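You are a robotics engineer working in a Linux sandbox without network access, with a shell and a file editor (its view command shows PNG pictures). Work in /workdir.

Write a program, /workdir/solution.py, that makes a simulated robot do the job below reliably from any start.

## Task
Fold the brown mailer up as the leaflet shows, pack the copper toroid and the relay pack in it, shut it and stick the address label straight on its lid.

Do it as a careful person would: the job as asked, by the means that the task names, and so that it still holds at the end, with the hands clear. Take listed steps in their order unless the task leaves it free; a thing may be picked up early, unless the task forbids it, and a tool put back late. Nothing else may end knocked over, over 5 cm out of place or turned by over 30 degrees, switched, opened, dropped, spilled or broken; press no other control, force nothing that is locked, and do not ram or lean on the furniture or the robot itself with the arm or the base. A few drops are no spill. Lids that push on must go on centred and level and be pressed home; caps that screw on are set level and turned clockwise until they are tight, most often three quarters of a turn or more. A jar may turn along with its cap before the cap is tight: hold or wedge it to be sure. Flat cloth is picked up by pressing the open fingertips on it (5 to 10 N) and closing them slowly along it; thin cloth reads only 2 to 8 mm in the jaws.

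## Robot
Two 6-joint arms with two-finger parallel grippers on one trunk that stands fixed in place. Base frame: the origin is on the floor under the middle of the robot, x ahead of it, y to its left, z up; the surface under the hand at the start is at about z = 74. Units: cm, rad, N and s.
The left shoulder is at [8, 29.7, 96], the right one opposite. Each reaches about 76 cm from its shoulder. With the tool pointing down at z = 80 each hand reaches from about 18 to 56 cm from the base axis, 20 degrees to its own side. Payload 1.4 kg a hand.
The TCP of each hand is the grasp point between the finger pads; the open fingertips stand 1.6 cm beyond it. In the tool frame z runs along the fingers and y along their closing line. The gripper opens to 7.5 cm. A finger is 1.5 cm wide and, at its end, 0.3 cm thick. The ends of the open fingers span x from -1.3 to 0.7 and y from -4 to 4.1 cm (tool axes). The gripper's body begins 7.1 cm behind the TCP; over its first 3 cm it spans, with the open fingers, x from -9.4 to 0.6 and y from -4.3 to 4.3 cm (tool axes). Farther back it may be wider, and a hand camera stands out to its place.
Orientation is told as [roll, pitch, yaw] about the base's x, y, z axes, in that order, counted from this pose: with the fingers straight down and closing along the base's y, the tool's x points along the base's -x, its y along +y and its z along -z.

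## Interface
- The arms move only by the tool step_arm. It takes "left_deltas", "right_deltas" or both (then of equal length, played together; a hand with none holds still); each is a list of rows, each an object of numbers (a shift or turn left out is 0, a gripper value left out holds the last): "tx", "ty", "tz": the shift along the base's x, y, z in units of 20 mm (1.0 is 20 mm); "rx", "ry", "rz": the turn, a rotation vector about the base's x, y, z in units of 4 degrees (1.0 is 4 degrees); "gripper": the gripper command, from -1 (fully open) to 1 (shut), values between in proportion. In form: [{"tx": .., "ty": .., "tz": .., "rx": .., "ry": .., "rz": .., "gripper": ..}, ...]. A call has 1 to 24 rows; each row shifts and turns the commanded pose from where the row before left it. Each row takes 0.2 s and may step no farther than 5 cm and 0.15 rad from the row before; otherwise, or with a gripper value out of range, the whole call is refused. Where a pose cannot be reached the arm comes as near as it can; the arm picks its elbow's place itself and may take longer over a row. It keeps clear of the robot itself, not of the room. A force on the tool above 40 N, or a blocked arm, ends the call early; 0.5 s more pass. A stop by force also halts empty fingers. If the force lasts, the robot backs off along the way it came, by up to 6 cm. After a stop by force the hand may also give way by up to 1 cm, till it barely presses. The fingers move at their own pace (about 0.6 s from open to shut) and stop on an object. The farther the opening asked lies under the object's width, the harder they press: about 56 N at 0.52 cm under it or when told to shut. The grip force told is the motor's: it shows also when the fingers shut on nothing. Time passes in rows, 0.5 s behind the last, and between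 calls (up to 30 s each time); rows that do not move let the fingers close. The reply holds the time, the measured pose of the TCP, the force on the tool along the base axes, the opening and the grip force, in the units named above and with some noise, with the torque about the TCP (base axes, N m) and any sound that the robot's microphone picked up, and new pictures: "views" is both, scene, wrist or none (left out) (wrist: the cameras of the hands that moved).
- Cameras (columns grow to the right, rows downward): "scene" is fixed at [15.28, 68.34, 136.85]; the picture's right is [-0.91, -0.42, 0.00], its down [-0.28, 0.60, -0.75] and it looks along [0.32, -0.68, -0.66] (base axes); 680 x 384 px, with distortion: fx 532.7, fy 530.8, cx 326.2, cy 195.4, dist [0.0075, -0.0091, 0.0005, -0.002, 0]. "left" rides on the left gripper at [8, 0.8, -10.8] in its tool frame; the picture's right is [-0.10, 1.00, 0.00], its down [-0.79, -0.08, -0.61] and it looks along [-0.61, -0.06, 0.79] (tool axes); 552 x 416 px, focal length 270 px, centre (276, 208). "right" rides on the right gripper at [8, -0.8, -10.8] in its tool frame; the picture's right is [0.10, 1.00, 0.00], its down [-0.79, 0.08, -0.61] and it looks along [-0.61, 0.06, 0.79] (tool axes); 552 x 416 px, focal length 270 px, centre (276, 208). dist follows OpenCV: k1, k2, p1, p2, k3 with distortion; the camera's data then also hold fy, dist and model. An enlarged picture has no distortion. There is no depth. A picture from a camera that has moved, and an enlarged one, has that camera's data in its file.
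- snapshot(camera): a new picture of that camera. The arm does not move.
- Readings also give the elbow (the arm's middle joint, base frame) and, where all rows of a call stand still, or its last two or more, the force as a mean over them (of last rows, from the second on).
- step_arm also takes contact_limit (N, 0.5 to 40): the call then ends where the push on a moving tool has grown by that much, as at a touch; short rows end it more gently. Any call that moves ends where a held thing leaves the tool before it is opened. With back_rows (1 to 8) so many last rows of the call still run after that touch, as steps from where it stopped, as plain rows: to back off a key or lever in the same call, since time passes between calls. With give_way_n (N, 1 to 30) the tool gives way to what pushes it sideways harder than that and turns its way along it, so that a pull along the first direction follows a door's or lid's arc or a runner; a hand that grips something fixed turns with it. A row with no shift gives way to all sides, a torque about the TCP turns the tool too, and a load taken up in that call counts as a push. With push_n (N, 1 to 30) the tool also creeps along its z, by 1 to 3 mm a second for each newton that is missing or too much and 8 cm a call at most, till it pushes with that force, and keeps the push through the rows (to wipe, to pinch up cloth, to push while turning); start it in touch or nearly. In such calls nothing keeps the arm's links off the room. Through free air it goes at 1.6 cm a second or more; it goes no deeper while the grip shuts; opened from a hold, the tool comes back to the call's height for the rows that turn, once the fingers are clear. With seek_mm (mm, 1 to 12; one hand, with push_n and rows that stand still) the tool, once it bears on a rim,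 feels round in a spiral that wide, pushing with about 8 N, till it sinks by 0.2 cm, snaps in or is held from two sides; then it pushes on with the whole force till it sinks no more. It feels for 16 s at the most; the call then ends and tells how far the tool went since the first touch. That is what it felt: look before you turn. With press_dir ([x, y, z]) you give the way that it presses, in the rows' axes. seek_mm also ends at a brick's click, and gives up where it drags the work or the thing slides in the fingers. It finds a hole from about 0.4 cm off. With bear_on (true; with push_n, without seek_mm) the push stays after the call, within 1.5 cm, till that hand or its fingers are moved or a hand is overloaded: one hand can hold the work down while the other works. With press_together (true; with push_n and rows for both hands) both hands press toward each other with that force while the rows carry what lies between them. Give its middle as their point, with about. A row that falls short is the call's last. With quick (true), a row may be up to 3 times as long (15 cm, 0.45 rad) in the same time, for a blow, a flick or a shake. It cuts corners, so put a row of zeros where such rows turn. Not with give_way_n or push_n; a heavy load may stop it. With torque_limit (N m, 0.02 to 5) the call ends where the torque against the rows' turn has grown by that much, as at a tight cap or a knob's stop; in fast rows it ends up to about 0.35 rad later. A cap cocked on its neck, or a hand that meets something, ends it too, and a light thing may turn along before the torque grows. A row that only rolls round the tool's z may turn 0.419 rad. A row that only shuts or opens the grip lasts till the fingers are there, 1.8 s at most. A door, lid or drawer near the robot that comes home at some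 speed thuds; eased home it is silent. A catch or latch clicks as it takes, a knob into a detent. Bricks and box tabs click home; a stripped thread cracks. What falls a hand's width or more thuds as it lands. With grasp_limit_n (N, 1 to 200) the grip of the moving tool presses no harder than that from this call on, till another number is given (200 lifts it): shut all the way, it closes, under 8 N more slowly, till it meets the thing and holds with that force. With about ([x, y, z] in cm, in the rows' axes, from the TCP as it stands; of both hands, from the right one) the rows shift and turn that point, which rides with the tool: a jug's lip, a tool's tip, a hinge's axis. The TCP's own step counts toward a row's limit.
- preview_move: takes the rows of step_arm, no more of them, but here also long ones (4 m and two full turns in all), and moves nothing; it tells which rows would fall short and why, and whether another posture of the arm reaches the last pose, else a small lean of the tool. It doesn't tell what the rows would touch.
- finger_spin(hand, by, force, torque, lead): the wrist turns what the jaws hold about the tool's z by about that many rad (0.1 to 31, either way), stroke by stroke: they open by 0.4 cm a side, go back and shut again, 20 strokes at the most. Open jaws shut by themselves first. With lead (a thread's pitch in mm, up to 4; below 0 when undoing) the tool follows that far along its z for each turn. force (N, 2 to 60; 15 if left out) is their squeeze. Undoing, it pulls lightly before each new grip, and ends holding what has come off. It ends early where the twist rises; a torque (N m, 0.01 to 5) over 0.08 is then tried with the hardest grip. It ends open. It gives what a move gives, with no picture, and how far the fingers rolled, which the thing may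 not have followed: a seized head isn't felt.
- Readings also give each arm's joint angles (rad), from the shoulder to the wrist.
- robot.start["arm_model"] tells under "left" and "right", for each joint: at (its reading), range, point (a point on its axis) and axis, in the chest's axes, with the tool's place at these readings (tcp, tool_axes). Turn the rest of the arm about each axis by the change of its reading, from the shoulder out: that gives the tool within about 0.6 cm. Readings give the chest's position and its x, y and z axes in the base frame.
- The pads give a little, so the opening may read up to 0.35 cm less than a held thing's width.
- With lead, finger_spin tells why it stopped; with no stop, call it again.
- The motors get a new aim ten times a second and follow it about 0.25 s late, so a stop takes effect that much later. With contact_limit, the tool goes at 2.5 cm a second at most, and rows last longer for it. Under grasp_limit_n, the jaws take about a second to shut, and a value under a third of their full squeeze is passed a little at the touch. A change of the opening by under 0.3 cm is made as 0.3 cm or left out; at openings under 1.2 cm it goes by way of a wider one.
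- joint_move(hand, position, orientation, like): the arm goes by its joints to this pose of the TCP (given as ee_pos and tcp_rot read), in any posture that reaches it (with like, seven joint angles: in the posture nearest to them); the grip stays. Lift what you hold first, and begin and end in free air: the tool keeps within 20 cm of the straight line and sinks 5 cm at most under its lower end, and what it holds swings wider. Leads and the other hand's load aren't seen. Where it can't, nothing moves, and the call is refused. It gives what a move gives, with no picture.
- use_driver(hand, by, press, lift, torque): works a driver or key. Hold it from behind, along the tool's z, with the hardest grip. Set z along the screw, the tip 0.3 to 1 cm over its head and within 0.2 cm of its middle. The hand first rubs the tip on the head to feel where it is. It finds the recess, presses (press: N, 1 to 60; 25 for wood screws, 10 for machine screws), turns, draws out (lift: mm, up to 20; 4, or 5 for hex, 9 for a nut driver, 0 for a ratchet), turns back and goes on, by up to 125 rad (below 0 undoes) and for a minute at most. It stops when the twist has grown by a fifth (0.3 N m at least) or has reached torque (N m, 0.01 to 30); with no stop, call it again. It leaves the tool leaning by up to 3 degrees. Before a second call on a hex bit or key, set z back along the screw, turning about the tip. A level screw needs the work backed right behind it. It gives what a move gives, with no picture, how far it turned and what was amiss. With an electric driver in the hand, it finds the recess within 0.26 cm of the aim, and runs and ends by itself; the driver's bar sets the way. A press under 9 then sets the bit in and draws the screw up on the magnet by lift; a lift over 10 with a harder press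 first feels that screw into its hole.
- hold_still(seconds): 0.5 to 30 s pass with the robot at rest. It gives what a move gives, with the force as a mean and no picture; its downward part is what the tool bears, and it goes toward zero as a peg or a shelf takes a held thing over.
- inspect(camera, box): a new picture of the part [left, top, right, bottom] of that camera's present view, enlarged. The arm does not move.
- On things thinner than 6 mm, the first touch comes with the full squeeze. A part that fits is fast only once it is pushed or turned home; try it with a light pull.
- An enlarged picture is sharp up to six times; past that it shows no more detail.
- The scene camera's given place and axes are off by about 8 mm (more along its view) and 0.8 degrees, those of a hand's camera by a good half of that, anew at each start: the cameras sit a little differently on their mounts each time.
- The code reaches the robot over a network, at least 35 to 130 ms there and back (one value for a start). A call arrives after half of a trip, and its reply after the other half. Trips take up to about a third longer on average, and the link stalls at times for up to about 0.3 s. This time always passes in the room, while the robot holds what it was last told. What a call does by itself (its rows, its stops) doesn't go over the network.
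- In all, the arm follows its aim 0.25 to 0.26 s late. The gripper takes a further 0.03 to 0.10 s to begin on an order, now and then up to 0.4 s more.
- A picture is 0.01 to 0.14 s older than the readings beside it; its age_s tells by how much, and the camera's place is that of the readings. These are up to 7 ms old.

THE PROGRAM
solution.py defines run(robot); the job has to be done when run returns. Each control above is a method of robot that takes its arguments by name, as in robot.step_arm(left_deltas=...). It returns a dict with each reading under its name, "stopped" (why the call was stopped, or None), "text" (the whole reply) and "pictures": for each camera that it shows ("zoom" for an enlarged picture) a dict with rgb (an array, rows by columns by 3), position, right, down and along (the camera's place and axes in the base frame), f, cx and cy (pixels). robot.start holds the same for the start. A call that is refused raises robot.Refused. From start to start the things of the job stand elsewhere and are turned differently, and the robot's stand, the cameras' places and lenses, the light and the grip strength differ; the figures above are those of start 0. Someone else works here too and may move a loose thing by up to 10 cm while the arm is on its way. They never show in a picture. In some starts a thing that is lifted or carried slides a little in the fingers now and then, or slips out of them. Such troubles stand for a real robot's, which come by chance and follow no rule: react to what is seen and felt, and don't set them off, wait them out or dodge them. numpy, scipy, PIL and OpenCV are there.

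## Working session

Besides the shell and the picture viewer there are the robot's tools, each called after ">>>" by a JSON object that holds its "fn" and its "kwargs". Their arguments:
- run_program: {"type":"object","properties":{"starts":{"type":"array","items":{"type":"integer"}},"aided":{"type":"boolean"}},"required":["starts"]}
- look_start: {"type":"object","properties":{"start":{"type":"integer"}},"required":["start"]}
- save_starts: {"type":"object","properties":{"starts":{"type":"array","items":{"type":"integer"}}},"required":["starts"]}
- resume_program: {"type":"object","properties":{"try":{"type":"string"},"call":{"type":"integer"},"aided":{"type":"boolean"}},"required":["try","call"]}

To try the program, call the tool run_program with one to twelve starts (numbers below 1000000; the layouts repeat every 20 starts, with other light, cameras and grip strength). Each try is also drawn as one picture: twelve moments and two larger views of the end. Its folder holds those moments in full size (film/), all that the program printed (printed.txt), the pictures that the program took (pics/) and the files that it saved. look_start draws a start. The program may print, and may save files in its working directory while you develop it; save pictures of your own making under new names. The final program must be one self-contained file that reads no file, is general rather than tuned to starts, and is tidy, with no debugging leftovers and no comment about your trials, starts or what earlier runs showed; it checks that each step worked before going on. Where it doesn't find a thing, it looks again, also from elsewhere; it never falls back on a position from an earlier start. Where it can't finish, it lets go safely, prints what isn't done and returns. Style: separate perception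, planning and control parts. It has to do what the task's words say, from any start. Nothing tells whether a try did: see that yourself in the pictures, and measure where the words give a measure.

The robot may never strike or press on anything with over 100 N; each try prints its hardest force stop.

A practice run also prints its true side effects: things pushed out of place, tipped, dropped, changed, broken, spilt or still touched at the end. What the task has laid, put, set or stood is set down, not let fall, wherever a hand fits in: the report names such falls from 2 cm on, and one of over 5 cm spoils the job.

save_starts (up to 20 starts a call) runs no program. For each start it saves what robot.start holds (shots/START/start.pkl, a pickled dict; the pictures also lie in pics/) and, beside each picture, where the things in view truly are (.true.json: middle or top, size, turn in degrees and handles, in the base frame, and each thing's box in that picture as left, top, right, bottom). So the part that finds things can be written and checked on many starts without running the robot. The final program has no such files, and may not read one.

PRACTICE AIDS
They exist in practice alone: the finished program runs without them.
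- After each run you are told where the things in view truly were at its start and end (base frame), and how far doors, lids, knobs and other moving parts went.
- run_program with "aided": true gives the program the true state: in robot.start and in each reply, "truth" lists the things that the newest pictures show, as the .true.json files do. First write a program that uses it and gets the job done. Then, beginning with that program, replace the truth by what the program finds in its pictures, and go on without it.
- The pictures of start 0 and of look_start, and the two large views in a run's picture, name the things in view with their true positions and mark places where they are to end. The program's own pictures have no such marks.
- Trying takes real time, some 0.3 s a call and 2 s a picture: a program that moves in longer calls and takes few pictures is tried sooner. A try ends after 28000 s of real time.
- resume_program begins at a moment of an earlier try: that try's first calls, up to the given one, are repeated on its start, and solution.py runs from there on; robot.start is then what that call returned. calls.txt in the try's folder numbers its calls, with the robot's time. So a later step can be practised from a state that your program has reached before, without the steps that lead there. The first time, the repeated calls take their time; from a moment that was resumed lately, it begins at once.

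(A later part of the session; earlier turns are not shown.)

```bash
cd /workdir && cat src/60_job.py src/30_reach.py
```

```text
# ---------------------------------------------------------------- the job


class Job:
    """Decides from the state of things what is to be done next."""

    MOST_TRIES = 6

    def __init__(self, robot):
        self.rig = Rig(robot)
        self.belief, self.room = self.rig.belief, self.rig.room
        self.watcher = Watcher(self.rig)
        self.bench = Bench(self.rig, self.watcher)
        self.handling = Handling(self.bench)
        self.tries, self.done, self.parked, self.layout = collections.Counter(), set(), set(), None
        self.moving = []  # the hinges that the present task may move
        self.unchecked = False  # whether an item has been handled since the last look into the mailer
        self.peel = None  # the plan by which the label was taken, while it is in the fingers

    def angle(self, name):
        return deg(self.belief.angles[name])

    @property
    def handy(self):
        """Whether the front wall can be gripped."""
        return self.angle("front") > 55 and self.angle("lid") < 66

    def short(self, name, wanted, enough):
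        """Whether a panel needs more folding; after some tries a smaller angle will do."""
        return self.angle(name) < (wanted if self.tries[name] < 3 else enough)

    def next_task(self):
        """The next task's name, what does it, and the hinges that it may move; None when all is done."""
        open_sides = [side for side in ("right", "left") if side + " outer" not in self.watcher.locked]
        if "calibration" not in self.done:
            return "calibration", self.calibrate, []
        if "clearing" not in self.done:
            return "clearing", self.clear_the_way, []
        if len(open_sides) == 2 and self.short("front", 62, 55):
            return "front", self.fold_front, ["front"]
        if len(open_sides) == 2 and ("back" not in self.done or self.angle("back") < 50):
            return "back", self.fold_back, ["back", "lid"]
        for side, end in [(side, "back") for side in open_sides] + [(side, "front") for side in open_sides[::-1]]:
            name = f"{side} {end} ear"
            if self.short(name, 82, 77):
                return name, functools.partial(self.fold_ear, side, end), [end, name]
        if open_sides and self.angle("back") < (81 if self.tries["uprighting"] < 2 else 0):
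            return "uprighting", self.upright_back, ["back"]
        if open_sides:
            return "rolling", functools.partial(self.roll, open_sides), ["back"]
        if self.unchecked:
            return "contents", self.check_contents, []
        for item in ITEMS:
            if item.name not in self.done:
                return item.name, functools.partial(self.pack, item), []
        if self.angle("lid") < 40:
            for side in ("right", "left"):
                if self.short(side + " wing", 82, 79):
                    return side + " wing", functools.partial(self.fold_wing, side), ["lid", side + " wing"]
            if self.short("tuck", 50, 42):
                return "tuck", self.fold_tuck, ["lid", "tuck"]
        if self.angle("lid") < 66:
            return "lid", self.shut, ["lid", "tuck"]
        if self.short("lid", 86, 78):
            return "lid", self.press_lid, ["lid"]
        if "label" not in self.done:
            return "label", self.stick_label, ["lid"]
        if "smoothing" not in self.done:
            return "smoothing", self.smooth_label, ["lid"]
        return None

    def work(self):
        """Carries out one task after the other, and looks after each what it has achieved."""
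        while (task := self.next_task()) is not None:
            name, action, self.moving = task
            self.tries[name] += 1
            if self.tries[name] > self.MOST_TRIES + 4 * (name in ("front", "back")):
                raise Trouble(f"{name}: it did not work out in several tries")
            try:
                action()
                self.bench.release(*HANDS)
                self.room.caution = 0.0
            except Trouble as trouble:
                print(f"{name}: {trouble}")
                self.bench.back_off()
            self.review(self.moving)

    def review(self, hinges):
        """Measures the mailer anew; tries again if that fails."""
        for _ in range(2):
            try:
                return self.watcher.observe(hinges)
            except Trouble as trouble:
                print(f"looking: {trouble}")
                self.bench.back_off()
        return self.watcher.observe(hinges)

    def prepare(self, planner):
        """A planner's plan for the mailer where it lies; first moves it if there is none, or if it lies awkwardly."""
        goal, home = None, self.layout.home
        for moves in range(10):
            box = self.belief.box
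            plan, cost = planner(box), awkwardness(box, home)
            if plan is not None and (cost < 4 or moves > 4 or not self.handy):
                return plan
            goal = best_frame(self.room, home, self.belief.angles, planner) if goal is None else goal
            if plan is not None and (goal is None or cost < awkwardness(goal, home) + 4):
                return planner(box)
            if goal is None:
                break
            self.move(goal)
        raise Trouble("there is no room for the hands")

    def stroke(self, ways):
        """The first of some ways to work on a panel that there is room for, once the mailer lies well."""
        return self.prepare(lambda frame: fitting(self.room, frame, ways(self.belief.angles), self.belief.angles))

    def move(self, goal):
        angles = self.belief.angles
        path = plan_slide(self.room, self.belief.box, goal, angles)
        carry = Carry(self.room, path, angles) if self.handy else None
        if carry is not None and len(carry.path) > 1:
            self.bench.carry(carry)
        else:
            self.bench.slide(Slide(self.room, path, angles))
        self.review(["front"] if self.angle("front") > 5 else [])

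    def calibrate(self):
        self.watcher.calibrate()
        self.done.add("calibration")

    def clear_the_way(self):
        """Chooses where the mailer is to be folded, and moves an item that is in the way or hard to reach from there."""
        for item in set(ITEMS) - set(self.watcher.places):
            self.watcher.search_item(item)
        self.layout = self.layout or Layout(self.room, self.belief.box)
        for item, place in self.watcher.places.items():
            planner = functools.partial(plan_parking, self.room, item, kept_clear=self.layout.covered)
            if item.name not in self.parked and not self.layout.suits(self.room, item, place) and planner(place) is not None:
                self.handling.transfer(item, planner, False)
                return self.parked.add(item.name)
        self.done.add("clearing")

    def fold_front(self):
        fold, *pinch = self.stroke(front_wall_raisings).chosen
        self.bench.pinch(*pinch) if pinch else self.bench.fold_over(fold)

    def fold_back(self):
        wall = self.angle("back")
        if wall < 14:
            self.bench.raise_back_wall(*self.stroke(back_wall_raisings).chosen)
        elif wall < 58:
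            self.bench.push(self.stroke(lambda angles: back_wall_pushes(angles, wall, 132)))
        else:
            self.bench.push(self.stroke(wall_creases), 20)
            self.done.add("back")

    def fold_ear(self, side, end):
        if end == "back":
            self.bench.push(self.stroke(functools.partial(back_ear_pushes, side)), 2)
        else:
            self.bench.swing(self.stroke(functools.partial(front_ear_swings, side)), 2)

    def upright_back(self):
        self.bench.push(self.stroke(back_wall_uprightings), 10)

    def roll(self, sides):
        plan = self.stroke(functools.partial(rolls, sides))
        self.moving += family(plan.hand + " outer")
        self.bench.roll(plan)

    def pack(self, item):
        planner = lambda place, box: plan_packing(self.room, item, place, box, self.belief.angles)
        if item not in self.watcher.places:
            self.watcher.search_item(item)
        self.prepare(lambda box: planner(self.watcher.places[item], box))
        self.unchecked = True
        self.handling.transfer(item, lambda place: planner(place, self.belief.box), True)
        self.watcher.forget_item(item)

    def check_contents(self):
        inside = self.watcher.contents()
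        for item in inside:
            self.watcher.forget_item(item)
        self.done = self.done - {item.name for item in ITEMS} | {item.name for item in inside}
        self.unchecked, self.tries["contents"] = False, 0

    def fold_wing(self, side):
        self.bench.swing(self.stroke(functools.partial(wing_swings, side)), 25)

    def fold_tuck(self):
        self.bench.swing(self.stroke(tuck_swings), 25)

    def shut(self):
        self.bench.shut(self.stroke(shuttings))

    def press_lid(self):
        self.bench.press_lid(*self.prepare(lambda box: lid_press(self.room, box, (0, -2), 13)))

    def stick_label(self):
        if self.peel is None:
            self.watcher.find_label_again()
            takers = [peel for peel in peels() if peel.can_take(self.room, self.watcher.label)]
            plan = self.prepare(lambda box: next((peel for peel in takers if peel.can_lay(self.room, box, self.belief.angles)), None))
            self.handling.peel(plan)
            self.peel = plan
        frame = self.handling.hover(self.peel)
        if frame is None:
            self.peel = None
            raise Trouble("the fingers did not get the label")
        self.handling.lay(self.peel, frame)
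        self.watcher.label_on_lid()
        self.done.add("label")

    def smooth_label(self):
        self.handling.smooth(self.watcher.label_on_lid())
        self.done.add("smoothing")


def run(robot):
    job = Job(robot)
    try:
        job.watcher.find_mounts()
        job.watcher.survey()
        job.work()
        print("The mailer is folded, packed, shut and labelled.")
    except Trouble as trouble:
        print(f"Not done: {trouble}")
        job.bench.back_off()
    with contextlib.suppress(Trouble):
        job.rig.travel(**{hand: rest_pose(hand) for hand in HANDS})
# ---------------------------------------------------------------- planning: what the arms can reach

WRIST = vec(-4.4, 0, -16.62)  # where the last two joints' axes meet, in the tool frame


def _between(a, b, count):
    return [np.asarray(a) + (np.asarray(b) - np.asarray(a)) * share for share in np.linspace(0, 1, count)]


def finger_section(back):
    """A finger's extent along the tool's x, and its thickness, so far behind its tip."""
    return -0.55 - 0.87 * back, 0.6, np.interp(back, [0, 2.6, 7], [0.28, 0.65, 2.1])


def _finger_balls():
    balls = []
    for back in (0.3, 1.1, 2.1, 3.3, 4.7, 6.2, 7.7):
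        low, high, thickness = finger_section(back)
        radius = max(thickness / 2, 0.3)
        balls += [(x, thickness / 2, TIP - back, radius)
                  for x in np.linspace(low + radius, high - radius, 2 + int((high - low) / 2.2))]
    balls.append((-8.6, 1.1, -6.3, 1.15))
    return np.vstack([np.array(balls) * [1, side, 1, 1] for side in (-1, 1)])


# Balls that cover a hand with shut fingers (x, y, z in the tool frame, and radius); the fingers' come first.
FINGER_BALLS = len(_finger_balls())
HAND_BALLS = np.vstack(
    [_finger_balls()] + [(x, y, -8.2, 1.0) for x in (-8.6, -5.9, -3.2, -0.4) for y in (-3.5, -1.2, 1.2, 3.5)]
    + [(-4.4, 0, -12.5, 3.3), (*WRIST, 4.0)] + _between((1.5, 0, -11.7, 0.9), (8.7, 0, -11.7, 1.7), 4))
JAW_SIDES = np.sign(HAND_BALLS[:, 1]) * (np.arange(len(HAND_BALLS)) < FINGER_BALLS)


class Postures:
    """Closed-form joint angles of one arm for an array of tool poses, and balls that cover the arm."""

    UPPER, FORE, FORE_SKEW, LINK = 26.4, 25.22, rad(13.76), 7.39

    def __init__(self, kinematics, tools, widths=0.0):
        side = -SIDES[kinematics.hand]
        column, shoulder_z = kinematics.points[0], kinematics.points[1, 2]
        axes, origin = tools[..., :3, :3], tools[..., :3, 3]
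        wrist = origin + axes @ WRIST
        away = (wrist - column) * [1, 1, 0]
        distance = np.linalg.norm(away, axis=-1)
        out = away / distance[..., None]
        across = np.cross(Z, out)
        dot = lambda a, b: np.sum(a * b, -1)
        in_plane = lambda angle: out * np.sin(angle)[..., None] + Z * np.cos(angle)[..., None]
        along = axes[..., 2]
        dip = (np.arctan2(dot(along, out), along[..., 2]) + rad(80)) % rad(360) - rad(80)
        link, knuckle = in_plane(dip), in_plane(dip + rad(90))
        r, z = distance - self.LINK * np.sin(dip) - 2.0, wrist[..., 2] - self.LINK * np.cos(dip) - shoulder_z
        bend = np.arccos(np.clip((r ** 2 + z ** 2 - self.UPPER ** 2 - self.FORE ** 2) / (2 * self.UPPER * self.FORE), -1, 1))
        lift = np.arctan2(r, z) - np.arctan2(self.FORE * np.sin(bend), self.UPPER + self.FORE * np.cos(bend))
        elbow = bend + self.FORE_SKEW
        spin = np.arctan2(-side * dot(axes[..., 0], np.cross(along, knuckle)), dot(axes[..., 0], knuckle))
        self.q = np.stack([-side * np.arctan2(out[..., 1], out[..., 0]), lift, elbow, dip - lift - elbow,
                           np.arccos(np.clip(-side * dot(along, across), -1, 1)), spin], -1)
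        low, high = kinematics.limits.T
        self.margin = np.minimum(np.minimum(self.q - low, high - self.q).min(-1), bend - rad(33))

        fourth, fore = wrist - self.LINK * link, in_plane(lift + bend)
        arm = (_between(fourth - 24 * fore, fourth - 5 * fore, 6) + [fourth - 1.1 * across, fourth + 1.1 * across]
               + _between(fourth + 2 * link - 5.2 * knuckle, wrist - 6.2 * knuckle, 3))
        own = HAND_BALLS[:, :3] + (np.asarray(widths)[..., None] / 2 * JAW_SIDES)[..., None] * Y
        hand = origin[..., None, :] + own @ np.swapaxes(axes, -1, -2)
        self.centres = np.concatenate([hand, np.stack(arm, -2)], -2)
        self.radii = np.r_[HAND_BALLS[:, 3], [3.0] * 6, [4.3] * 2, [3.7] * 3]


def clearance(a, b, radii):
    """Least distance between two sets of balls; leading axes broadcast."""
    apart = np.linalg.norm(a[..., :, None, :] - b[..., None, :, :], axis=-1)
    return (apart - radii[:, None] - radii[None, :]).min((-1, -2))


TIP_CORNERS = np.array([(x, y, TIP) for x in (-0.55, 0.6) for y in (-0.28, 0.28)])
ARM_GAP = 1.5


def tip_corner(axes, direction):
    """The corner of the shut fingertips that lies farthest along a direction."""
    return TIP_CORNERS[np.argmax(TIP_CORNERS @ axes.T @ direction)]


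class Block:
    """An obstacle: a box with a pose and half sizes."""

    def __init__(self, place, half):
        self.place, self.half = place, np.asarray(half, float)

    def distance(self, points):
        beyond = np.abs(apply(inv(self.place), points)) - self.half
        return np.linalg.norm(np.maximum(beyond, 0), axis=-1) + np.minimum(beyond.max(-1), 0)


class Room:
    """What the arms have to keep clear of."""

    BEAM = Block(pose((0, 0, 81)), (16.6, 43, 5.3))

    def __init__(self, kinematics, belief):
        self.kinematics, self.belief, self.things = kinematics, belief, {}
        self.caution = 0.0  # more distance to keep from the robot itself, after it has refused a move

    def without(self, *names):
        room = copy.copy(self)
        room.things = {name: thing for name, thing in self.things.items() if name not in names}
        return room

    def postures(self, hand, tools, widths=0.0):
        return Postures(self.kinematics[hand], np.asarray(tools), widths)

    def commanded(self, hand, steps):
        """The postures that the motors are sent to for these steps: off by the arm's errors, and farther in a push."""
        arm, tools = self.kinematics[hand], []
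        for step, q in zip(steps, self.postures(hand, [step.target for step in steps]).q):
            tool = step.target if step.force is None else arm.chain(q + arm.lead(q, step.force, step.at))[0]
            tools.append(twisted(tool, -self.belief.arm_error(hand, error_basis(arm, q, 0))))
        return self.postures(hand, tools, [step.width or 0 for step in steps])

    def body_leeway(self, hand, postures):
        """For each posture, how far (cm) it stays from the robot's body and from the joints' limits."""
        centres, radii, own = postures.centres, postures.radii, slice(len(HAND_BALLS))
        column = np.linalg.norm((centres[..., own, :] - self.kinematics[hand].points[0])[..., :2], axis=-1)
        return np.minimum.reduce([(self.BEAM.distance(centres) - radii).min(-1), (column - radii[own] - 8).min(-1),
                                  deg(postures.margin) / 5])

    def leeway(self, hand, postures, card=None):
        """The same, with the table, the things on it and these points of card counted in."""
        centres, radii, body = postures.centres, postures.radii, slice(FINGER_BALLS, None)
        gaps = [self.body_leeway(hand, postures), (centres[..., body, 2] - radii[body] - TABLE_Z).min(-1)]
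        gaps += [(block.distance(centres) - radii).min(-1) for block in self.things.values()]
        if card is not None and len(card):
            gaps.append((cKDTree(card).query(centres, distance_upper_bound=9)[0] - radii).min(-1))
        return np.minimum.reduce(gaps)

    def allows(self, hand, stroke, card, margin=0.4):
        """Whether a hand can go through these steps."""
        postures = self.postures(hand, [step.target for step in stroke], [step.width or 0 for step in stroke])
        return (self.leeway(hand, postures, card).min() > margin
                and self.body_leeway(hand, self.commanded(hand, stroke)).min() > 0.4 + self.caution)
```

```bash
cd /workdir && cat src/40_control.py src/37_places.py
```

```text
# ---------------------------------------------------------------- control

JOINT_FRICTION = rad([0.42, 0.45, 0.5, 0.88, 1.0, 0.9])  # how far each joint trails its command without a load
LOAD_FRICTION = vec(0.15, 0.16, 0.165, 0.06, 0.1, 0.1)  # the share of its load that adds to that
SAG = 0.04  # the share of the arm's weight that the motors leave uncarried
JOINT_DELAY = vec(0, 0, 0, 0.9, 0.9, 0.8)  # rows by which the wrist follows later than the arm


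class Arm:
    """One arm: turns true tool poses into commands, with its errors and friction allowed for."""

    def __init__(self, start, hand, belief):
        self.hand, self.belief = hand, belief
        self.kinematics = Kinematics(start, hand)
        self.drive, self.trim, self.lead = np.zeros((3, 6))
        self.width, self.lost = OPEN, False
        self.read(start)
        self.command = self.reading
        self.aim = self.q
        self.mount = inv(self.reading) @ Picture(start["pictures"][hand], hand).read

    def read(self, reply):
        self.reading = read_pose(reply, self.hand)
        self.q = self.kinematics.solve(self.reading, self.kinematics.angles(reply))[0]
        self.opening = reply[self.hand + "_grip_width"]

    def forget_command(self):
        self.command, self.aim = self.reading, self.q

    def basis(self, q):
        return error_basis(self.kinematics, q, self.drive)

    def true_pose(self, q):
        return twisted(self.kinematics.chain(q)[0], self.belief.arm_error(self.hand, self.basis(q)))

    @property
    def tool(self):
        return self.true_pose(self.q)

    @property
    def goal(self):
        return self.true_pose(self.aim)

    def shortfalls(self):
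        """By how much each joint's error keeps the two fingertips from their aims."""
        tool, points, axes = self.kinematics.chain(self.q)
        tips = apply(tool, [[0, s * self.width / 2, TIP] for s in (-1, 1)])
        return np.hstack([np.cross(axes, tip - points) for tip in tips]) * (self.aim - self.q)[:, None] / math.sqrt(2)

    @property
    def miss(self):
        return np.linalg.norm(self.shortfalls().sum(0))

    def weight(self, q):
        """By how much the arm's own weight would bend its joints."""
        return -100 * gravity_torques(*self.kinematics.chain(q)) / self.kinematics.STIFFNESS

    def joints_for(self, target, seed):
        """Joint readings at which the tool is truly at the target, and the miss in cm."""
        q = seed
        for _ in range(2):
            error = self.belief.arm_error(self.hand, self.basis(q))
            q, miss = self.kinematics.solve(twisted(target, -error), q)
        return q, miss

    def correct(self):
        """Sets the leads so that the joints that are most to blame take out part of the last move's error."""
        error, shares = self.aim - self.q, self.shortfalls()
        off = shares @ unit(shares.sum(0)) > max(0.04, self.miss / 4)
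        onward = np.clip(self.trim + 0.6 * error, -rad(1), rad(1))
        backward = -0.3 * np.sign(error) * (JOINT_FRICTION + LOAD_FRICTION * np.abs(self.weight(self.aim)))
        self.trim = np.where(off, np.where(error * self.drive > 0, onward, backward), self.trim)
        self.drive = np.where(off, np.sign(error), self.drive)

    def course(self, path):
        """The joint angles from the present aim through a list of steps."""
        angles = [self.aim]
        for step in path:
            q, miss = self.joints_for(step.target, angles[-1])
            if miss > 0.3:
                raise Trouble(f"out of the {self.hand} arm's reach")
            angles.append(q)
        return angles

    def rows(self, path, angles):
        """The commands for a list of steps and their course, and one more in which the wrist comes to rest."""
        moves = np.diff(angles + angles[-1:] * 2, axis=0)
        ahead = JOINT_DELAY * (moves[:-1] + moves[1:]) / 2
        ahead[0] += JOINT_DELAY * moves[0] / 2
        rows = []
        for step, q, extra in zip(path + path[-1:], angles[1:] + angles[-1:], ahead):
            self.width = self.width if step.width is None else step.width
            rows.append(self.row(q, step.force, step.at, extra))
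        return rows

    def row(self, q, force=None, at=None, ahead=0.0):
        """The next command on the way to these joint angles, while pushing with a force."""
        lead = np.zeros(6) if force is None else self.kinematics.lead(q, force, at)
        drive = np.clip(self.drive + (q - self.aim + 0.2 * (lead - self.lead)) / rad(0.05), -1, 1)
        self.trim = np.where(drive * self.drive > 0, self.trim, 0) * np.exp(-np.abs(q - self.aim) / rad(15))
        self.drive, self.aim, self.lead = drive, q, lead
        weight = self.weight(q)
        friction = JOINT_FRICTION + LOAD_FRICTION * np.abs(weight + lead)
        q = q + 0.92 * drive * friction + SAG * weight + self.trim + lead + ahead
        target = self.kinematics.chain(np.clip(q, *(self.kinematics.limits + [0.004, -0.004]).T))[0]
        distance, angle = gap(self.command, target)
        target = blend(self.command, target, min(1.0, 4.9 / max(distance, 1e-9), 0.148 / max(angle, 1e-9)))
        shift = (target[:3, 3] - self.command[:3, 3]) / 2
        turn = deg(rotvec(target[:3, :3] @ self.command[:3, :3].T)) / 4
        self.command = target
        row = dict(zip(("tx", "ty", "tz", "rx", "ry", "rz"), map(float, np.r_[shift, turn])))
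        row["gripper"] = float(np.clip(1 - 2 * self.width / OPEN, -1, 1))
        return row


class Rig:
    """The robot: both arms and the cameras."""

    def __init__(self, robot):
        self.robot, self.belief = robot, Belief()
        self.arms = {hand: Arm(robot.start, hand, self.belief) for hand in HANDS}
        self.room = Room({hand: arm.kinematics for hand, arm in self.arms.items()}, self.belief)
        self.reply, self.clicks = robot.start, 0

    def send(self, rows, **options):
        """One call; returns the number of rows that were played."""
        self.reply = self.robot.step_arm(**{hand + "_deltas": r for hand, r in rows.items()}, **options)
        for arm in self.arms.values():
            arm.read(self.reply)
        self.clicks += "click" in str(self.reply.get("heard"))
        stop = self.reply["stopped"]
        for hand in rows if stop else ():
            self.arms[hand].forget_command()
        if "out of reach" in self.reply["text"]:
            for hand in rows:
                self.arms[hand].lost = True
            self.room.caution = min(self.room.caution + 0.4, 1.6)
            raise Trouble("a move fell short")
        if not stop:
            return len(next(iter(rows.values())))
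        if "left the tool" not in stop:
            raise Trouble("a hand was stopped")
        row = re.search(r"row (\d+)", stop)
        return int(row[1]) if row else 1

    def play(self, paths, **options):
        """Plays lists of steps, one for each hand, together."""
        first, count = 0, max(map(len, paths.values()))
        while first < count:
            part = range(first, min(first + 23, count))
            steps = {hand: [path[min(i, len(path) - 1)] for i in part] for hand, path in paths.items()}
            courses = {hand: self.arms[hand].course(path) for hand, path in steps.items()}
            played = self.send({hand: self.arms[hand].rows(steps[hand], courses[hand]) for hand in paths}, **options)
            first += min(played, len(part)) if not self.reply["stopped"] else max(1, min(played, len(part)) - 1)

    def grip(self, hand, width, limit=200):
        """Moves only the fingers, with a limit to their force, and waits for them."""
        self.arms[hand].width = width
        self.send({hand: [{"gripper": 1 - 2 * width / OPEN}] * 2}, grasp_limit_n=limit)

    def reset_command(self, hand):
        """In free air: has the robot take the hand's present pose for its command."""
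        self.reply = self.robot.joint_move(hand=hand, position=self.reply[hand + "_ee_pos"], orientation=self.reply[hand + "_tcp_rot"],
                                           like=self.reply[hand + "_joint angles"])
        self.arms[hand].forget_command()
        self.arms[hand].read(self.reply)
        self.arms[hand].lost = False

    def line(self, start, end, speed=2.5, **step):
        distance, angle = gap(start, end)
        count = max(1, math.ceil(max(distance / speed, angle / min(0.1, speed * 0.06))))
        return [Step(blend(start, end, (i + 1) / count), **step) for i in range(count)]

    def go(self, speed=2.5, width=None, force=None, rest=0, **targets):
        """Straight moves of one or both hands."""
        self.play({hand: self.line(self.arms[hand].goal, target, speed, width=width, force=force)
                   + [Step(target, width, force)] * rest for hand, target in targets.items()})

    def follow(self, route, widths):
        """Moves through a list of joint angles for each hand, at the greatest allowed pace; the fingers move on the way."""
        stages = [stage for start, end in zip(route, route[1:]) for stage in sweep(self.room, start, end, 3.5, 0.11)]
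        moved = [hand for hand in HANDS if hand in widths or any(np.any(way[hand] != route[0][hand]) for way in route)]
        if moved:
            self.play({hand: [Step(stage[hand], widths.get(hand) if index >= len(stages) // 3 else None)
                              for index, stage in enumerate(stages)] for hand in moved})

    def rise(self, hand, height):
        now = {other: self.room.postures(other, arm.goal).q for other, arm in self.arms.items()}
        self.follow([now, {**now, hand: lifted(self.room, hand, self.arms[hand].goal, height)}], {})

    def travel(self, widths=None, **targets):
        """Takes one or both hands through free air to these poses."""
        for hand in targets:
            if self.arms[hand].lost:
                self.reset_command(hand)
        card = apply(self.belief.box, mailer_points(self.belief.angles))
        jaws = {hand: (arm.width, (widths or {}).get(hand, arm.width)) for hand, arm in self.arms.items()}
        if any(self.room.postures(hand, tool).margin < 0 for hand, tool in targets.items()):
            raise Trouble("a place is out of reach")
        route = plan_route(self.room, {hand: arm.goal for hand, arm in self.arms.items()}, targets, jaws, card)
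        self.follow(route, widths or {})

    def settle(self, *hands, within=0.12, tries=4):
        """In free air: corrects the hands until their fingertips are where they were sent."""
        for _ in range(tries):
            arms = [self.arms[hand] for hand in hands if self.arms[hand].miss > within]
            if not arms:
                break
            for arm in arms:
                arm.correct()
            self.send({arm.hand: [arm.row(arm.aim) for _ in range(2)] for arm in arms})

    def wrap_picture(self, data, source):
        picture = Picture(data, source)
        if source != "scene":
            arm = self.arms[source]
            picture.tool, picture.basis, picture.mount = arm.reading, arm.basis(arm.q), arm.mount
            picture.opening = arm.opening
        self.belief.place_camera(picture)
        return picture

    def picture(self, source, box=None):
        if box is None:
            return self.wrap_picture(self.robot.snapshot(camera=source)["pictures"][source], source)
        reply = self.robot.inspect(camera=source, box=[int(v) for v in box])
        return self.wrap_picture(reply["pictures"]["zoom"], source)
# ---------------------------------------------------------------- planning: where the mailer should lie

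BEST_PLACE = level(37.5, 0, rad(-92))


def fitting(room, frame, ways, angles):
    """The first of these ways to work on the mailer for which there is room when it lies in this frame, or None."""
    return next((way for way in ways if way.fits(room, frame, angles)), None)


def mailer_room(room, frames, angles):
    """For each frame, how far the mailer stays from the things around it, from the robot, and from toppling off the table."""
    shape = mailer_points(angles)
    shape = shape[np.unique(np.rint(shape / 2.2), axis=0, return_index=True)[1]]
    shape = np.vstack([shape[::3], Model(np.eye(4), angles).points[::3]])
    gaps = []
    for part in np.array_split(np.asarray(frames), len(frames) // 1000 + 1):
        points = shape @ np.swapaxes(part[:, :3, :3], 1, 2) + part[:, None, :3, 3]
        limits = [thing.distance(points) for thing in room.things.values()] + [points[..., 0] - 10.5]
        limits.append(np.where(shape[:, 2] > 1.2, room.BEAM.distance(points), np.inf))
        gaps.append(np.minimum(np.min(limits, (0, 2)), part[:, 0, 3] + 3.5 * part[:, 0, 1] - room.things["table"].edge - 5))
    return np.concatenate(gaps)


def awkwardness(frame, wanted):
    shift = np.abs(frame[:2, 3] - wanted[:2, 3])
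    return shift @ [1, 0.12] + 0.3 * deg(abs(wrap(yaw_of(frame) - yaw_of(wanted))))


def best_frame(room, wanted, angles, suits):
    """The frame nearest to the wanted one in which the mailer has room and which suits the next job, also if it is
    missed a little; or None."""
    frames = sorted((level(wanted[0, 3] + x, y, yaw_of(wanted) + rad(turn)) for x in np.arange(-9, 7.6, 1.5)
                     for y in wanted[1, 3] + np.arange(-21, 22, 3) for turn in (0, -4, 4, -9, 9, -16, 16, -25, 25, -35, 35)),
                    key=lambda frame: awkwardness(frame, wanted))
    front = 11.5 if angles["front"] < rad(55) else 6
    frames = [frame for frame, spare in zip(frames, mailer_room(room, frames, angles))
              if spare > 0.7 and min(apply(frame, vec(u, -front, 0))[0] for u in (-4, 4)) > room.things["table"].edge]
    fallback = None
    for frame in filter(suits, frames[:200]):
        if all(suits(frame @ level(0, 0.6 * way, rad(2 * way), 0)) for way in (-1, 1)):
            return frame
        fallback = frame if fallback is None else fallback
    return fallback


def frames_between(start, goal):
    count = max(1, math.ceil(max(np.array(gap(start, goal)) / [1.2, rad(4)])))
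    return [blend(start, goal, share) for share in np.linspace(0, 1, count + 1)]


def plan_slide(room, start, goal, angles):
    """Frames, closely spaced, through which the mailer can slide from one to another."""
    direct = frames_between(start, goal)
    spare = mailer_room(room, direct, angles)
    if spare.min() > min(spare[0], spare[-1], 1.5) - 0.25:
        return direct
    axes = np.arange(16, 54, 1.5), np.arange(-26, 27, 2.0), rad(np.arange(0, 360, 10))
    states = np.stack(np.meshgrid(*axes, indexing="ij"), -1)
    index = np.arange(states.size // 3).reshape(states.shape[:3])
    frames = np.array([level(*state) for state in states.reshape(-1, 3)])
    toll = 1 + 12 * np.maximum(0, 2 - mailer_room(room, frames, angles)) ** 2
    toll[np.r_[index[[0, -1]].ravel(), index[:, [0, -1]].ravel()]] = 1e6
    links = [(index.ravel(), np.roll(index, step, (0, 1, 2)).ravel(), np.linalg.norm(np.multiply(step, [1.5, 2, 2.6])))
             for step in itertools.product((-1, 0, 1), repeat=3) if any(step)]
    first, second, costs = (np.concatenate(parts) for parts in zip(*[(a, b, length * (toll[a] + toll[b])) for a, b, length in links]))
    nearest = lambda frame: np.argmin(np.linalg.norm(frames[:, :2] - frame[:2], axis=(1, 2)) + 1e-5 * toll
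                                      + 20 * np.linalg.norm(frames[:, :2, 0] - frame[:2, 0], axis=1))
    before = dijkstra(csr_matrix((costs, (first, second))), indices=nearest(goal), return_predecessors=True)[1]
    nodes = [nearest(start)]
    while before[nodes[-1]] >= 0:
        nodes.append(before[nodes[-1]])
    corners = [start] + list(frames[nodes[1:-1]]) + [goal]
    spare, path, here = mailer_room(room, corners, angles), [start], 0
    while here < len(corners) - 1:
        there = next((k for k in range(len(corners) - 1, here + 1, -1)
                      if mailer_room(room, frames_between(corners[here], corners[k]), angles).min()
                      > min(spare[here:k + 1].min(), 1.5) - 0.25), here + 1)
        path, here = path + frames_between(corners[here], corners[there])[1:], there
    return path


class Slide:
    """Slides the mailer along as much of a path as both hands can, with their shut fingertips pressed on the card."""

    PRESS, DRAG = 12.0, 0.27  # N; and the share of that which it takes to move the card
    SPOTS = [(side * u, v) for side in (-1, 1) for u, v in
             ((17.8, 0), (11.6, 0), (6.5, -2.5), (6.5, 2.5), (6, -7.4), (6, 7.4), (5.5, 12.4), (5.5, 16.6), (3.5, 21.3))]
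    LEANS = ((6, 0), (14, 6), (10, -12), (24, 8), (10, 20), (22, 22), (34, 12))  # toward the hand's side, and toward the robot

    def __init__(self, room, path, angles):
        shut, path = angles["lid"] > rad(80), path[:20]
        spots = np.array([(u, 0, HEIGHT + CARD) for u in (-6.3, 6.3)] if shut else
                         [(*spot, CARD) for spot in self.SPOTS if lies_flat(spot, angles)])
        card = None if shut else standing_card(path[0], [angles])
        tracks = np.stack([apply(frame, spots) for frame in path], 1)
        merit = lambda a, b, count: count + 0.08 * min(np.linalg.norm(spots[a.spot] - spots[b.spot]), 24) - 0.06 * (a.lean + b.lean)
        pairs = [(a, b) for a, b in itertools.product(*[self.ways(room, hand, tracks, card) for hand in HANDS])
                 if np.linalg.norm(spots[a.spot] - spots[b.spot]) > 10]
        best, bound = (-np.inf, None, 0), lambda pair: merit(*pair, min(way.count for way in pair))
        for a, b in sorted(pairs, key=bound, reverse=True)[:150]:
            if bound((a, b)) <= best[0]:
                break
            count = min(a.count, b.count)
            count = np.sum(np.minimum.accumulate(clearance(a.centres[:count], b.centres[:count], a.radii)) > ARM_GAP + 1.5)
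            if count > 1 and merit(a, b, count) > best[0]:
                best = (merit(a, b, count), (a, b), count)
        if best[1] is None:
            raise Trouble("no room to slide the mailer")
        self.path = path[:best[2]]
        self.tools = {hand: way.tools[:best[2]] for hand, way in zip(HANDS, best[1])}

    def ways(self, room, hand, tracks, card):
        """For each spot's track, the poses of a hand that follow it farthest."""
        side = -SIDES[hand] * Y
        leans = [(lean, turn) for lean in self.LEANS for turn in (45, 0, 90)]
        tools = np.array([Press(leaning_axes(side, -X, *lean, turn), np.zeros(3)).tool for lean, turn in leans])
        tools = tools[None, :, None] + np.pad(tracks[:, None, :, :, None], [(0, 0)] * 3 + [(0, 1), (3, 0)])
        postures = room.postures(hand, tools)
        spare = np.minimum(room.leeway(hand, postures), room.body_leeway(hand, postures) - 1.5 - room.caution)
        spare = np.minimum(spare, tracks[:, None, :, 0] - room.things["table"].edge - 1)
        spare[..., 0] = np.minimum(spare[..., 0], room.leeway(hand, room.postures(hand, raised(tools[:, :, 0], 3)), card))
        spare[..., 1:][np.abs(np.diff(postures.q, axis=2)).max(-1) > 1] = 0
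        counts = np.sum(np.minimum.accumulate(spare, 2) > 1.2, 2)
        slants = np.array([math.hypot(*lean) for lean, _ in leans])
        return [types.SimpleNamespace(spot=spot, count=counts[spot, k], lean=slants[k], tools=tools[spot, k],
                                      centres=postures.centres[spot, k], radii=postures.radii)
                for spot in range(len(tracks)) for k in np.argsort(0.06 * slants - counts[spot], kind="stable")[:8] if counts[spot, k] > 1]


class Carry:
    """Slides the mailer along as much of a path as a hand can that grips its front wall."""

    def __init__(self, room, path, angles):
        card, self.path = standing_card(path[0], [angles], ("front",)), []
        for grip, hand in [(grip, hand) for hand in HANDS for grip in front_grips(hand, angles) + [FrontGrip(hand, angles, 2.4, 17)]]:
            if not room.allows(hand, [Step(path[0] @ tool, grip.width) for tool in (grip.approach, grip.first)], card):
                continue
            postures = room.postures(hand, np.array(path)[:, None] @ np.array([grip.approach, grip.tool]), grip.width)
            count = np.sum(np.minimum.accumulate(room.leeway(hand, postures).min(1)) > 0.8 + room.caution)
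            if count > len(self.path):
                self.hand, self.grip, self.path = hand, grip, path[:count]


def vantage(room, hand, target, bearings, elevations, distances, card):
    """The first pose with room for the hand from which its camera sees a point clear of the fingers; failing that, the roomiest."""
    lens = vec(8, 0, -10.8)
    tools = [placed(aimed(side * math.cos(rad(up + 16)) + Z * math.sin(rad(up + 16)), side),
                    target + distance * (side * math.cos(rad(up)) + Z * math.sin(rad(up))), lens)
             for side in map(heading, bearings) for distance in distances for up in elevations]
    spare = room.leeway(hand, room.postures(hand, tools, OPEN), card)
    return tools[np.argmax(np.minimum(spare, 1.5))]


def vantages(room, box, angles):
    """Poses from which both hands see the whole mailer."""
    points = apply(box, mailer_points(angles))
    middle = (points.min(0) + points.max(0)) / 2 * [1, 1, 0] + Z * (TABLE_Z + 4)
    for turn in (0, 15, 30):
        tools = {hand: vantage(room, hand, middle, -side * rad(np.array([125, 110, 140, 95, 75]) - turn), (42, 36, 48), (38, 34), points)
                 for hand, side in SIDES.items()}
        left, right = (room.postures(hand, tools[hand]) for hand in HANDS)
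        if clearance(left.centres, right.centres, left.radii) > ARM_GAP + 2:
            return tools
    return {hand: rest_pose(hand, 100) for hand in HANDS}


def survey_poses(shift):
    """Poses of both hands that between them show the whole table."""
    for x, y, z, turn, lean in ((25, 27, 101, -20, 0), (25, 27, 101, 22, 0), (38, 24, 99, -5, 28)):
        yield {hand: pose((x + shift, -side * (y - shift), z - shift / 2), rot(Z * rad(-side * turn)) @ rot(-Y * rad(lean)) @ TOOL_DOWN) for hand, side in SIDES.items()}


def calibration_poses(room, hand, middle):
    """Varied poses from which a hand sees the flat blank."""
    side = SIDES[hand]
    tools = [pose(middle + [x, side * y, z], rot(Z * rad(side * turn)) @ rot(Y * rad(pitch)) @ rot(X * rad(side * roll)) @ TOOL_DOWN)
             for x, y, z, turn, pitch, roll in ((5, -10, 14, 0, 0, 0), (3, -4, 10, 50, -25, 0), (0, 0, 10, -20, -25, 20),
                                                (0, -4, 9, 30, 0, -25), (3, -9, 8, 80, -10, 0), (3, 0, 8, 0, -20, 0))]
    return [tool for tool, spare in zip(tools, room.leeway(hand, room.postures(hand, tools, OPEN))) if spare > 1]
```

```bash
cd /workdir && cat exp/g3.py; grep -n "def front_wall_raisings" -A28 src/36_pushes.py; grep -n "def back_wall_raisings" -A25 src/36_pushes.py; cat sub.py; cat su.py
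```

```text
START=int(os.getcwd().split('start')[-1])
def run(robot):
    spy=Spy(robot); job=Job(spy); rig,w,b=job.rig,job.watcher,job.bench
    def truth(name):
        p=rig.picture(hand); t=spy.fresh.get(name); return t['now'] if t else np.nan
    def trial(plan,name,grip,pr,more=None):
        plan.PRESS=pr; arm=rig.arms[hand]
        rig.travel({hand:OPEN},**{hand:job.belief.box@raised(plan.start(),3.5),OTHER[hand]:rest_pose(OTHER[hand])})
        angle=truth(name)
        if angle>18: return
        job.belief.expect(name.split()[0],angle,1); w.look(hand); frame=job.belief.box; a=rad(angle)*(angle>4)
        start,at=plan.start(a,0),plan.standing if a else plan.middle
        rig.go(speed=1,**{hand:frame@raised(start,.7+5.6*math.sin(a))}); rig.settle(hand,within=.1)
        if a: rig.go(speed=.5,**{hand:frame@raised(start,.7)})
        press=b.stand_on(plan,frame,start,at); gently=dict(grasp_limit_n=grip)
        b.play(frame,gently,**{hand:[Step(start,6.0,-Z*press,at)]*5}); s='%s %s u%.1f g%2d p%2d from %.0f caught %.2f/%.0f'%(name[0],hand[0],abs(plan.edge.hinge[0]),grip,pr,angle,arm.opening,rig.reply[hand+'_finger_force'])
        for rolls,limit in [((2,4),grip),((6,8),grip)]+(more or []):
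            path=plan.rolling(start,rad(rolls),press+2)
            for p in path: p.width=4.5
            b.play(frame,dict(grasp_limit_n=limit),**{hand:path}); s+=' | %4.1f %.2f/%2.0f'%(truth(name),arm.opening,rig.reply[hand+'_finger_force'])
        if more: rig.robot.hold_still(seconds=10)
        b.open_pinch(hand,frame,path[-1]); print('T',s,'set %.1f'%truth(name))
    try:
        w.find_mounts(); w.survey(); w.calibrate(); rng=np.random.default_rng(START)
        combos=[(g,p,u) for g in (8,13,17) for p in (19,24) for u in (9.6,10.1)]; rng.shuffle(combos)
        for k,(grip,pr,u) in enumerate(combos):
            ways=[Pinch(Edge('back',(u*SIDES[h],9.86)),h,SIDES[h]*X,sl,10) for h in HANDS[::1 if k%2 else -1] for sl in (0,8,15)]
            plan=fitting(job.room,job.belief.box,ways,job.belief.angles)
            if plan is None: print('no plan'); continue
            hand=plan.hand
            try: trial(plan,'back wall',grip,pr)
            except Trouble as t: print(hand,grip,'trouble',t); b.back_off()
        for k in range(3):
            plan=fitting(job.room,job.belief.box,pinches('front',HANDS),job.belief.angles); hand=plan.hand
            try: trial(plan,'front wall',10,22,[((8,8,8,10),20),((13,16,19),20),((22,25,28,30),20)])
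            except Trouble as t: print(hand,'trouble',t); b.back_off()
    except Exception: print('CRASH',traceback.format_exc()[-1500:])
Watcher.look=(lambda old:lambda s,*h:(fit_mailer(s.belief,s.pictures(*h)),None)[1])(None)
135:def front_wall_raisings(angles):
136-    """The ways to fold the front wall over, and before that to raise it if it is too flat to get behind."""
137-    return [Together(front_folds()) if angles["front"] > rad(16) else Together(front_folds(), pinches("front"))]
138-
139-
140-def back_wall_raisings(angles):
141-    """The ways to lift the flat back wall by an ear, so that the other hand gets under the tuck."""
142-    return [Together(back_wall_pushes(angles, 7, 85, [hand]), pinches("back", [OTHER[hand]])) for hand in HANDS]
143-
144-
145-def back_wall_uprightings(angles):
146-    """The ways to hold the back wall against its ears' stop, so that it stays nearly upright."""
147-    for push in back_wall_pushes(angles, deg(angles["back"]), 97):
148-        push.returns[0].angles["back"] = 84
149-        yield push
150-
151-
152-def wall_creases(angles):
153-    """The ways to press the raised back wall as far over as it goes, so that it will stay upright."""
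154-    for lean, back, u in ((52, -14, 0), (58, -14, 0), (52, -20, 2)):
155-        for hand, s in SIDES.items():
156-            stage = lambda wall, force, off=0.0: Stage({"back": wall, "lid": 3 * force}, (u * s, 13.2),
157-                                                       leaning(s * lean, np.interp(wall, [75, 105, 145], [back, 0, 8]), -Y), force, off)
158-            stages = [stage(deg(angles["back"]), 0, 1.5), stage(105, 0.6), stage(130, 1.2), stage(143, 3.5)]
159-            yield Push(hand, "lid", angles, stages, [stage(110, 0), stage(84, 0, 1)],
160-                       pressing(OTHER[hand], [(-u * s, -2.5) for u in (12, 13.5, 16.5)]), touched=["tuck"])
161-
162-
163-def back_ear_pushes(side, angles, end=152):
140:def back_wall_raisings(angles):
141-    """The ways to lift the flat back wall by an ear, so that the other hand gets under the tuck."""
142-    return [Together(back_wall_pushes(angles, 7, 85, [hand]), pinches("back", [OTHER[hand]])) for hand in HANDS]
143-
144-
145-def back_wall_uprightings(angles):
146-    """The ways to hold the back wall against its ears' stop, so that it stays nearly upright."""
147-    for push in back_wall_pushes(angles, deg(angles["back"]), 97):
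148-        push.returns[0].angles["back"] = 84
149-        yield push
150-
151-
152-def wall_creases(angles):
153-    """The ways to press the raised back wall as far over as it goes, so that it will stay upright."""
154-    for lean, back, u in ((52, -14, 0), (58, -14, 0), (52, -20, 2)):
155-        for hand, s in SIDES.items():
156-            stage = lambda wall, force, off=0.0: Stage({"back": wall, "lid": 3 * force}, (u * s, 13.2),
157-                                                       leaning(s * lean, np.interp(wall, [75, 105, 145], [back, 0, 8]), -Y), force, off)
158-            stages = [stage(deg(angles["back"]), 0, 1.5), stage(105, 0.6), stage(130, 1.2), stage(143, 3.5)]
159-            yield Push(hand, "lid", angles, stages, [stage(110, 0), stage(84, 0, 1)],
160-                       pressing(OTHER[hand], [(-u * s, -2.5) for u in (12, 13.5, 16.5)]), touched=["tuck"])
161-
162-
163-def back_ear_pushes(side, angles, end=152):
164-    """The ways to sweep an ear of the back wall round until it nearly lies on that wall."""
165-    name, s = side + " back ear", SIDES[side]
def sub(f,a,b,n=1):
    s=open(f).read(); assert a in s,(f,a); open(f,'w').write(s.replace(a,b) if n==0 else s.replace(a,b,n))
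def between(f,a,b,new):
    s=open(f).read(); i=s.index(a); j=s.index(b,i) if b else len(s); open(f,'w').write(s[:i]+new+s[j:])
import sys,glob,re
for d in sorted(glob.glob('runs/%s_start*'%sys.argv[1]),key=lambda d:int(d.split('start')[1])):
    if len(sys.argv)>2 and d.split('start')[1] not in sys.argv[2:]: continue
    out=[]; task=None; last=''
    KEY={'front':'front','back':'back','uprighting':'back','right back ear':'rbe','left back ear':'lbe','right front ear':'rfe','left front ear':'lfe','right wing':'rg','left wing':'lg','tuck':'tuck','lid':'lid'}
    for l in open(d+'/out.txt'):
        if l.startswith('TASK'):
            m=re.match(r'TASK (.*) call (\d+) t (\d+) real (\d+) cpu (\d+)',l); task=m[1]; last='t%s real%s cpu%s'%m.groups()[2:]
            out.append('| %s@%s'%(KEY.get(task,task.split()[0][:6] if 'roll' not in task else task[0]+'roll'),m[2]))
        elif l.startswith('  move'): out.append('mv')
        elif l.startswith('  obs') and task in KEY:
            m=re.search(r' %s=(-?\d+)(/-?\d+)?(!!)?'%KEY[task],l)
            if m: out.append(m[1]+((m[2]) if m[3] else ''))
        elif 'stopped in' in l and 'left the tool' not in l: out.append('<%s>'%l.strip()[:75])
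        elif not l.startswith(' ') and l.strip(): out.append('<<%s>>'%l.strip().split(': ',1)[-1][:60])
    print('==',d.split('start')[1],last,' '.join(out))
```

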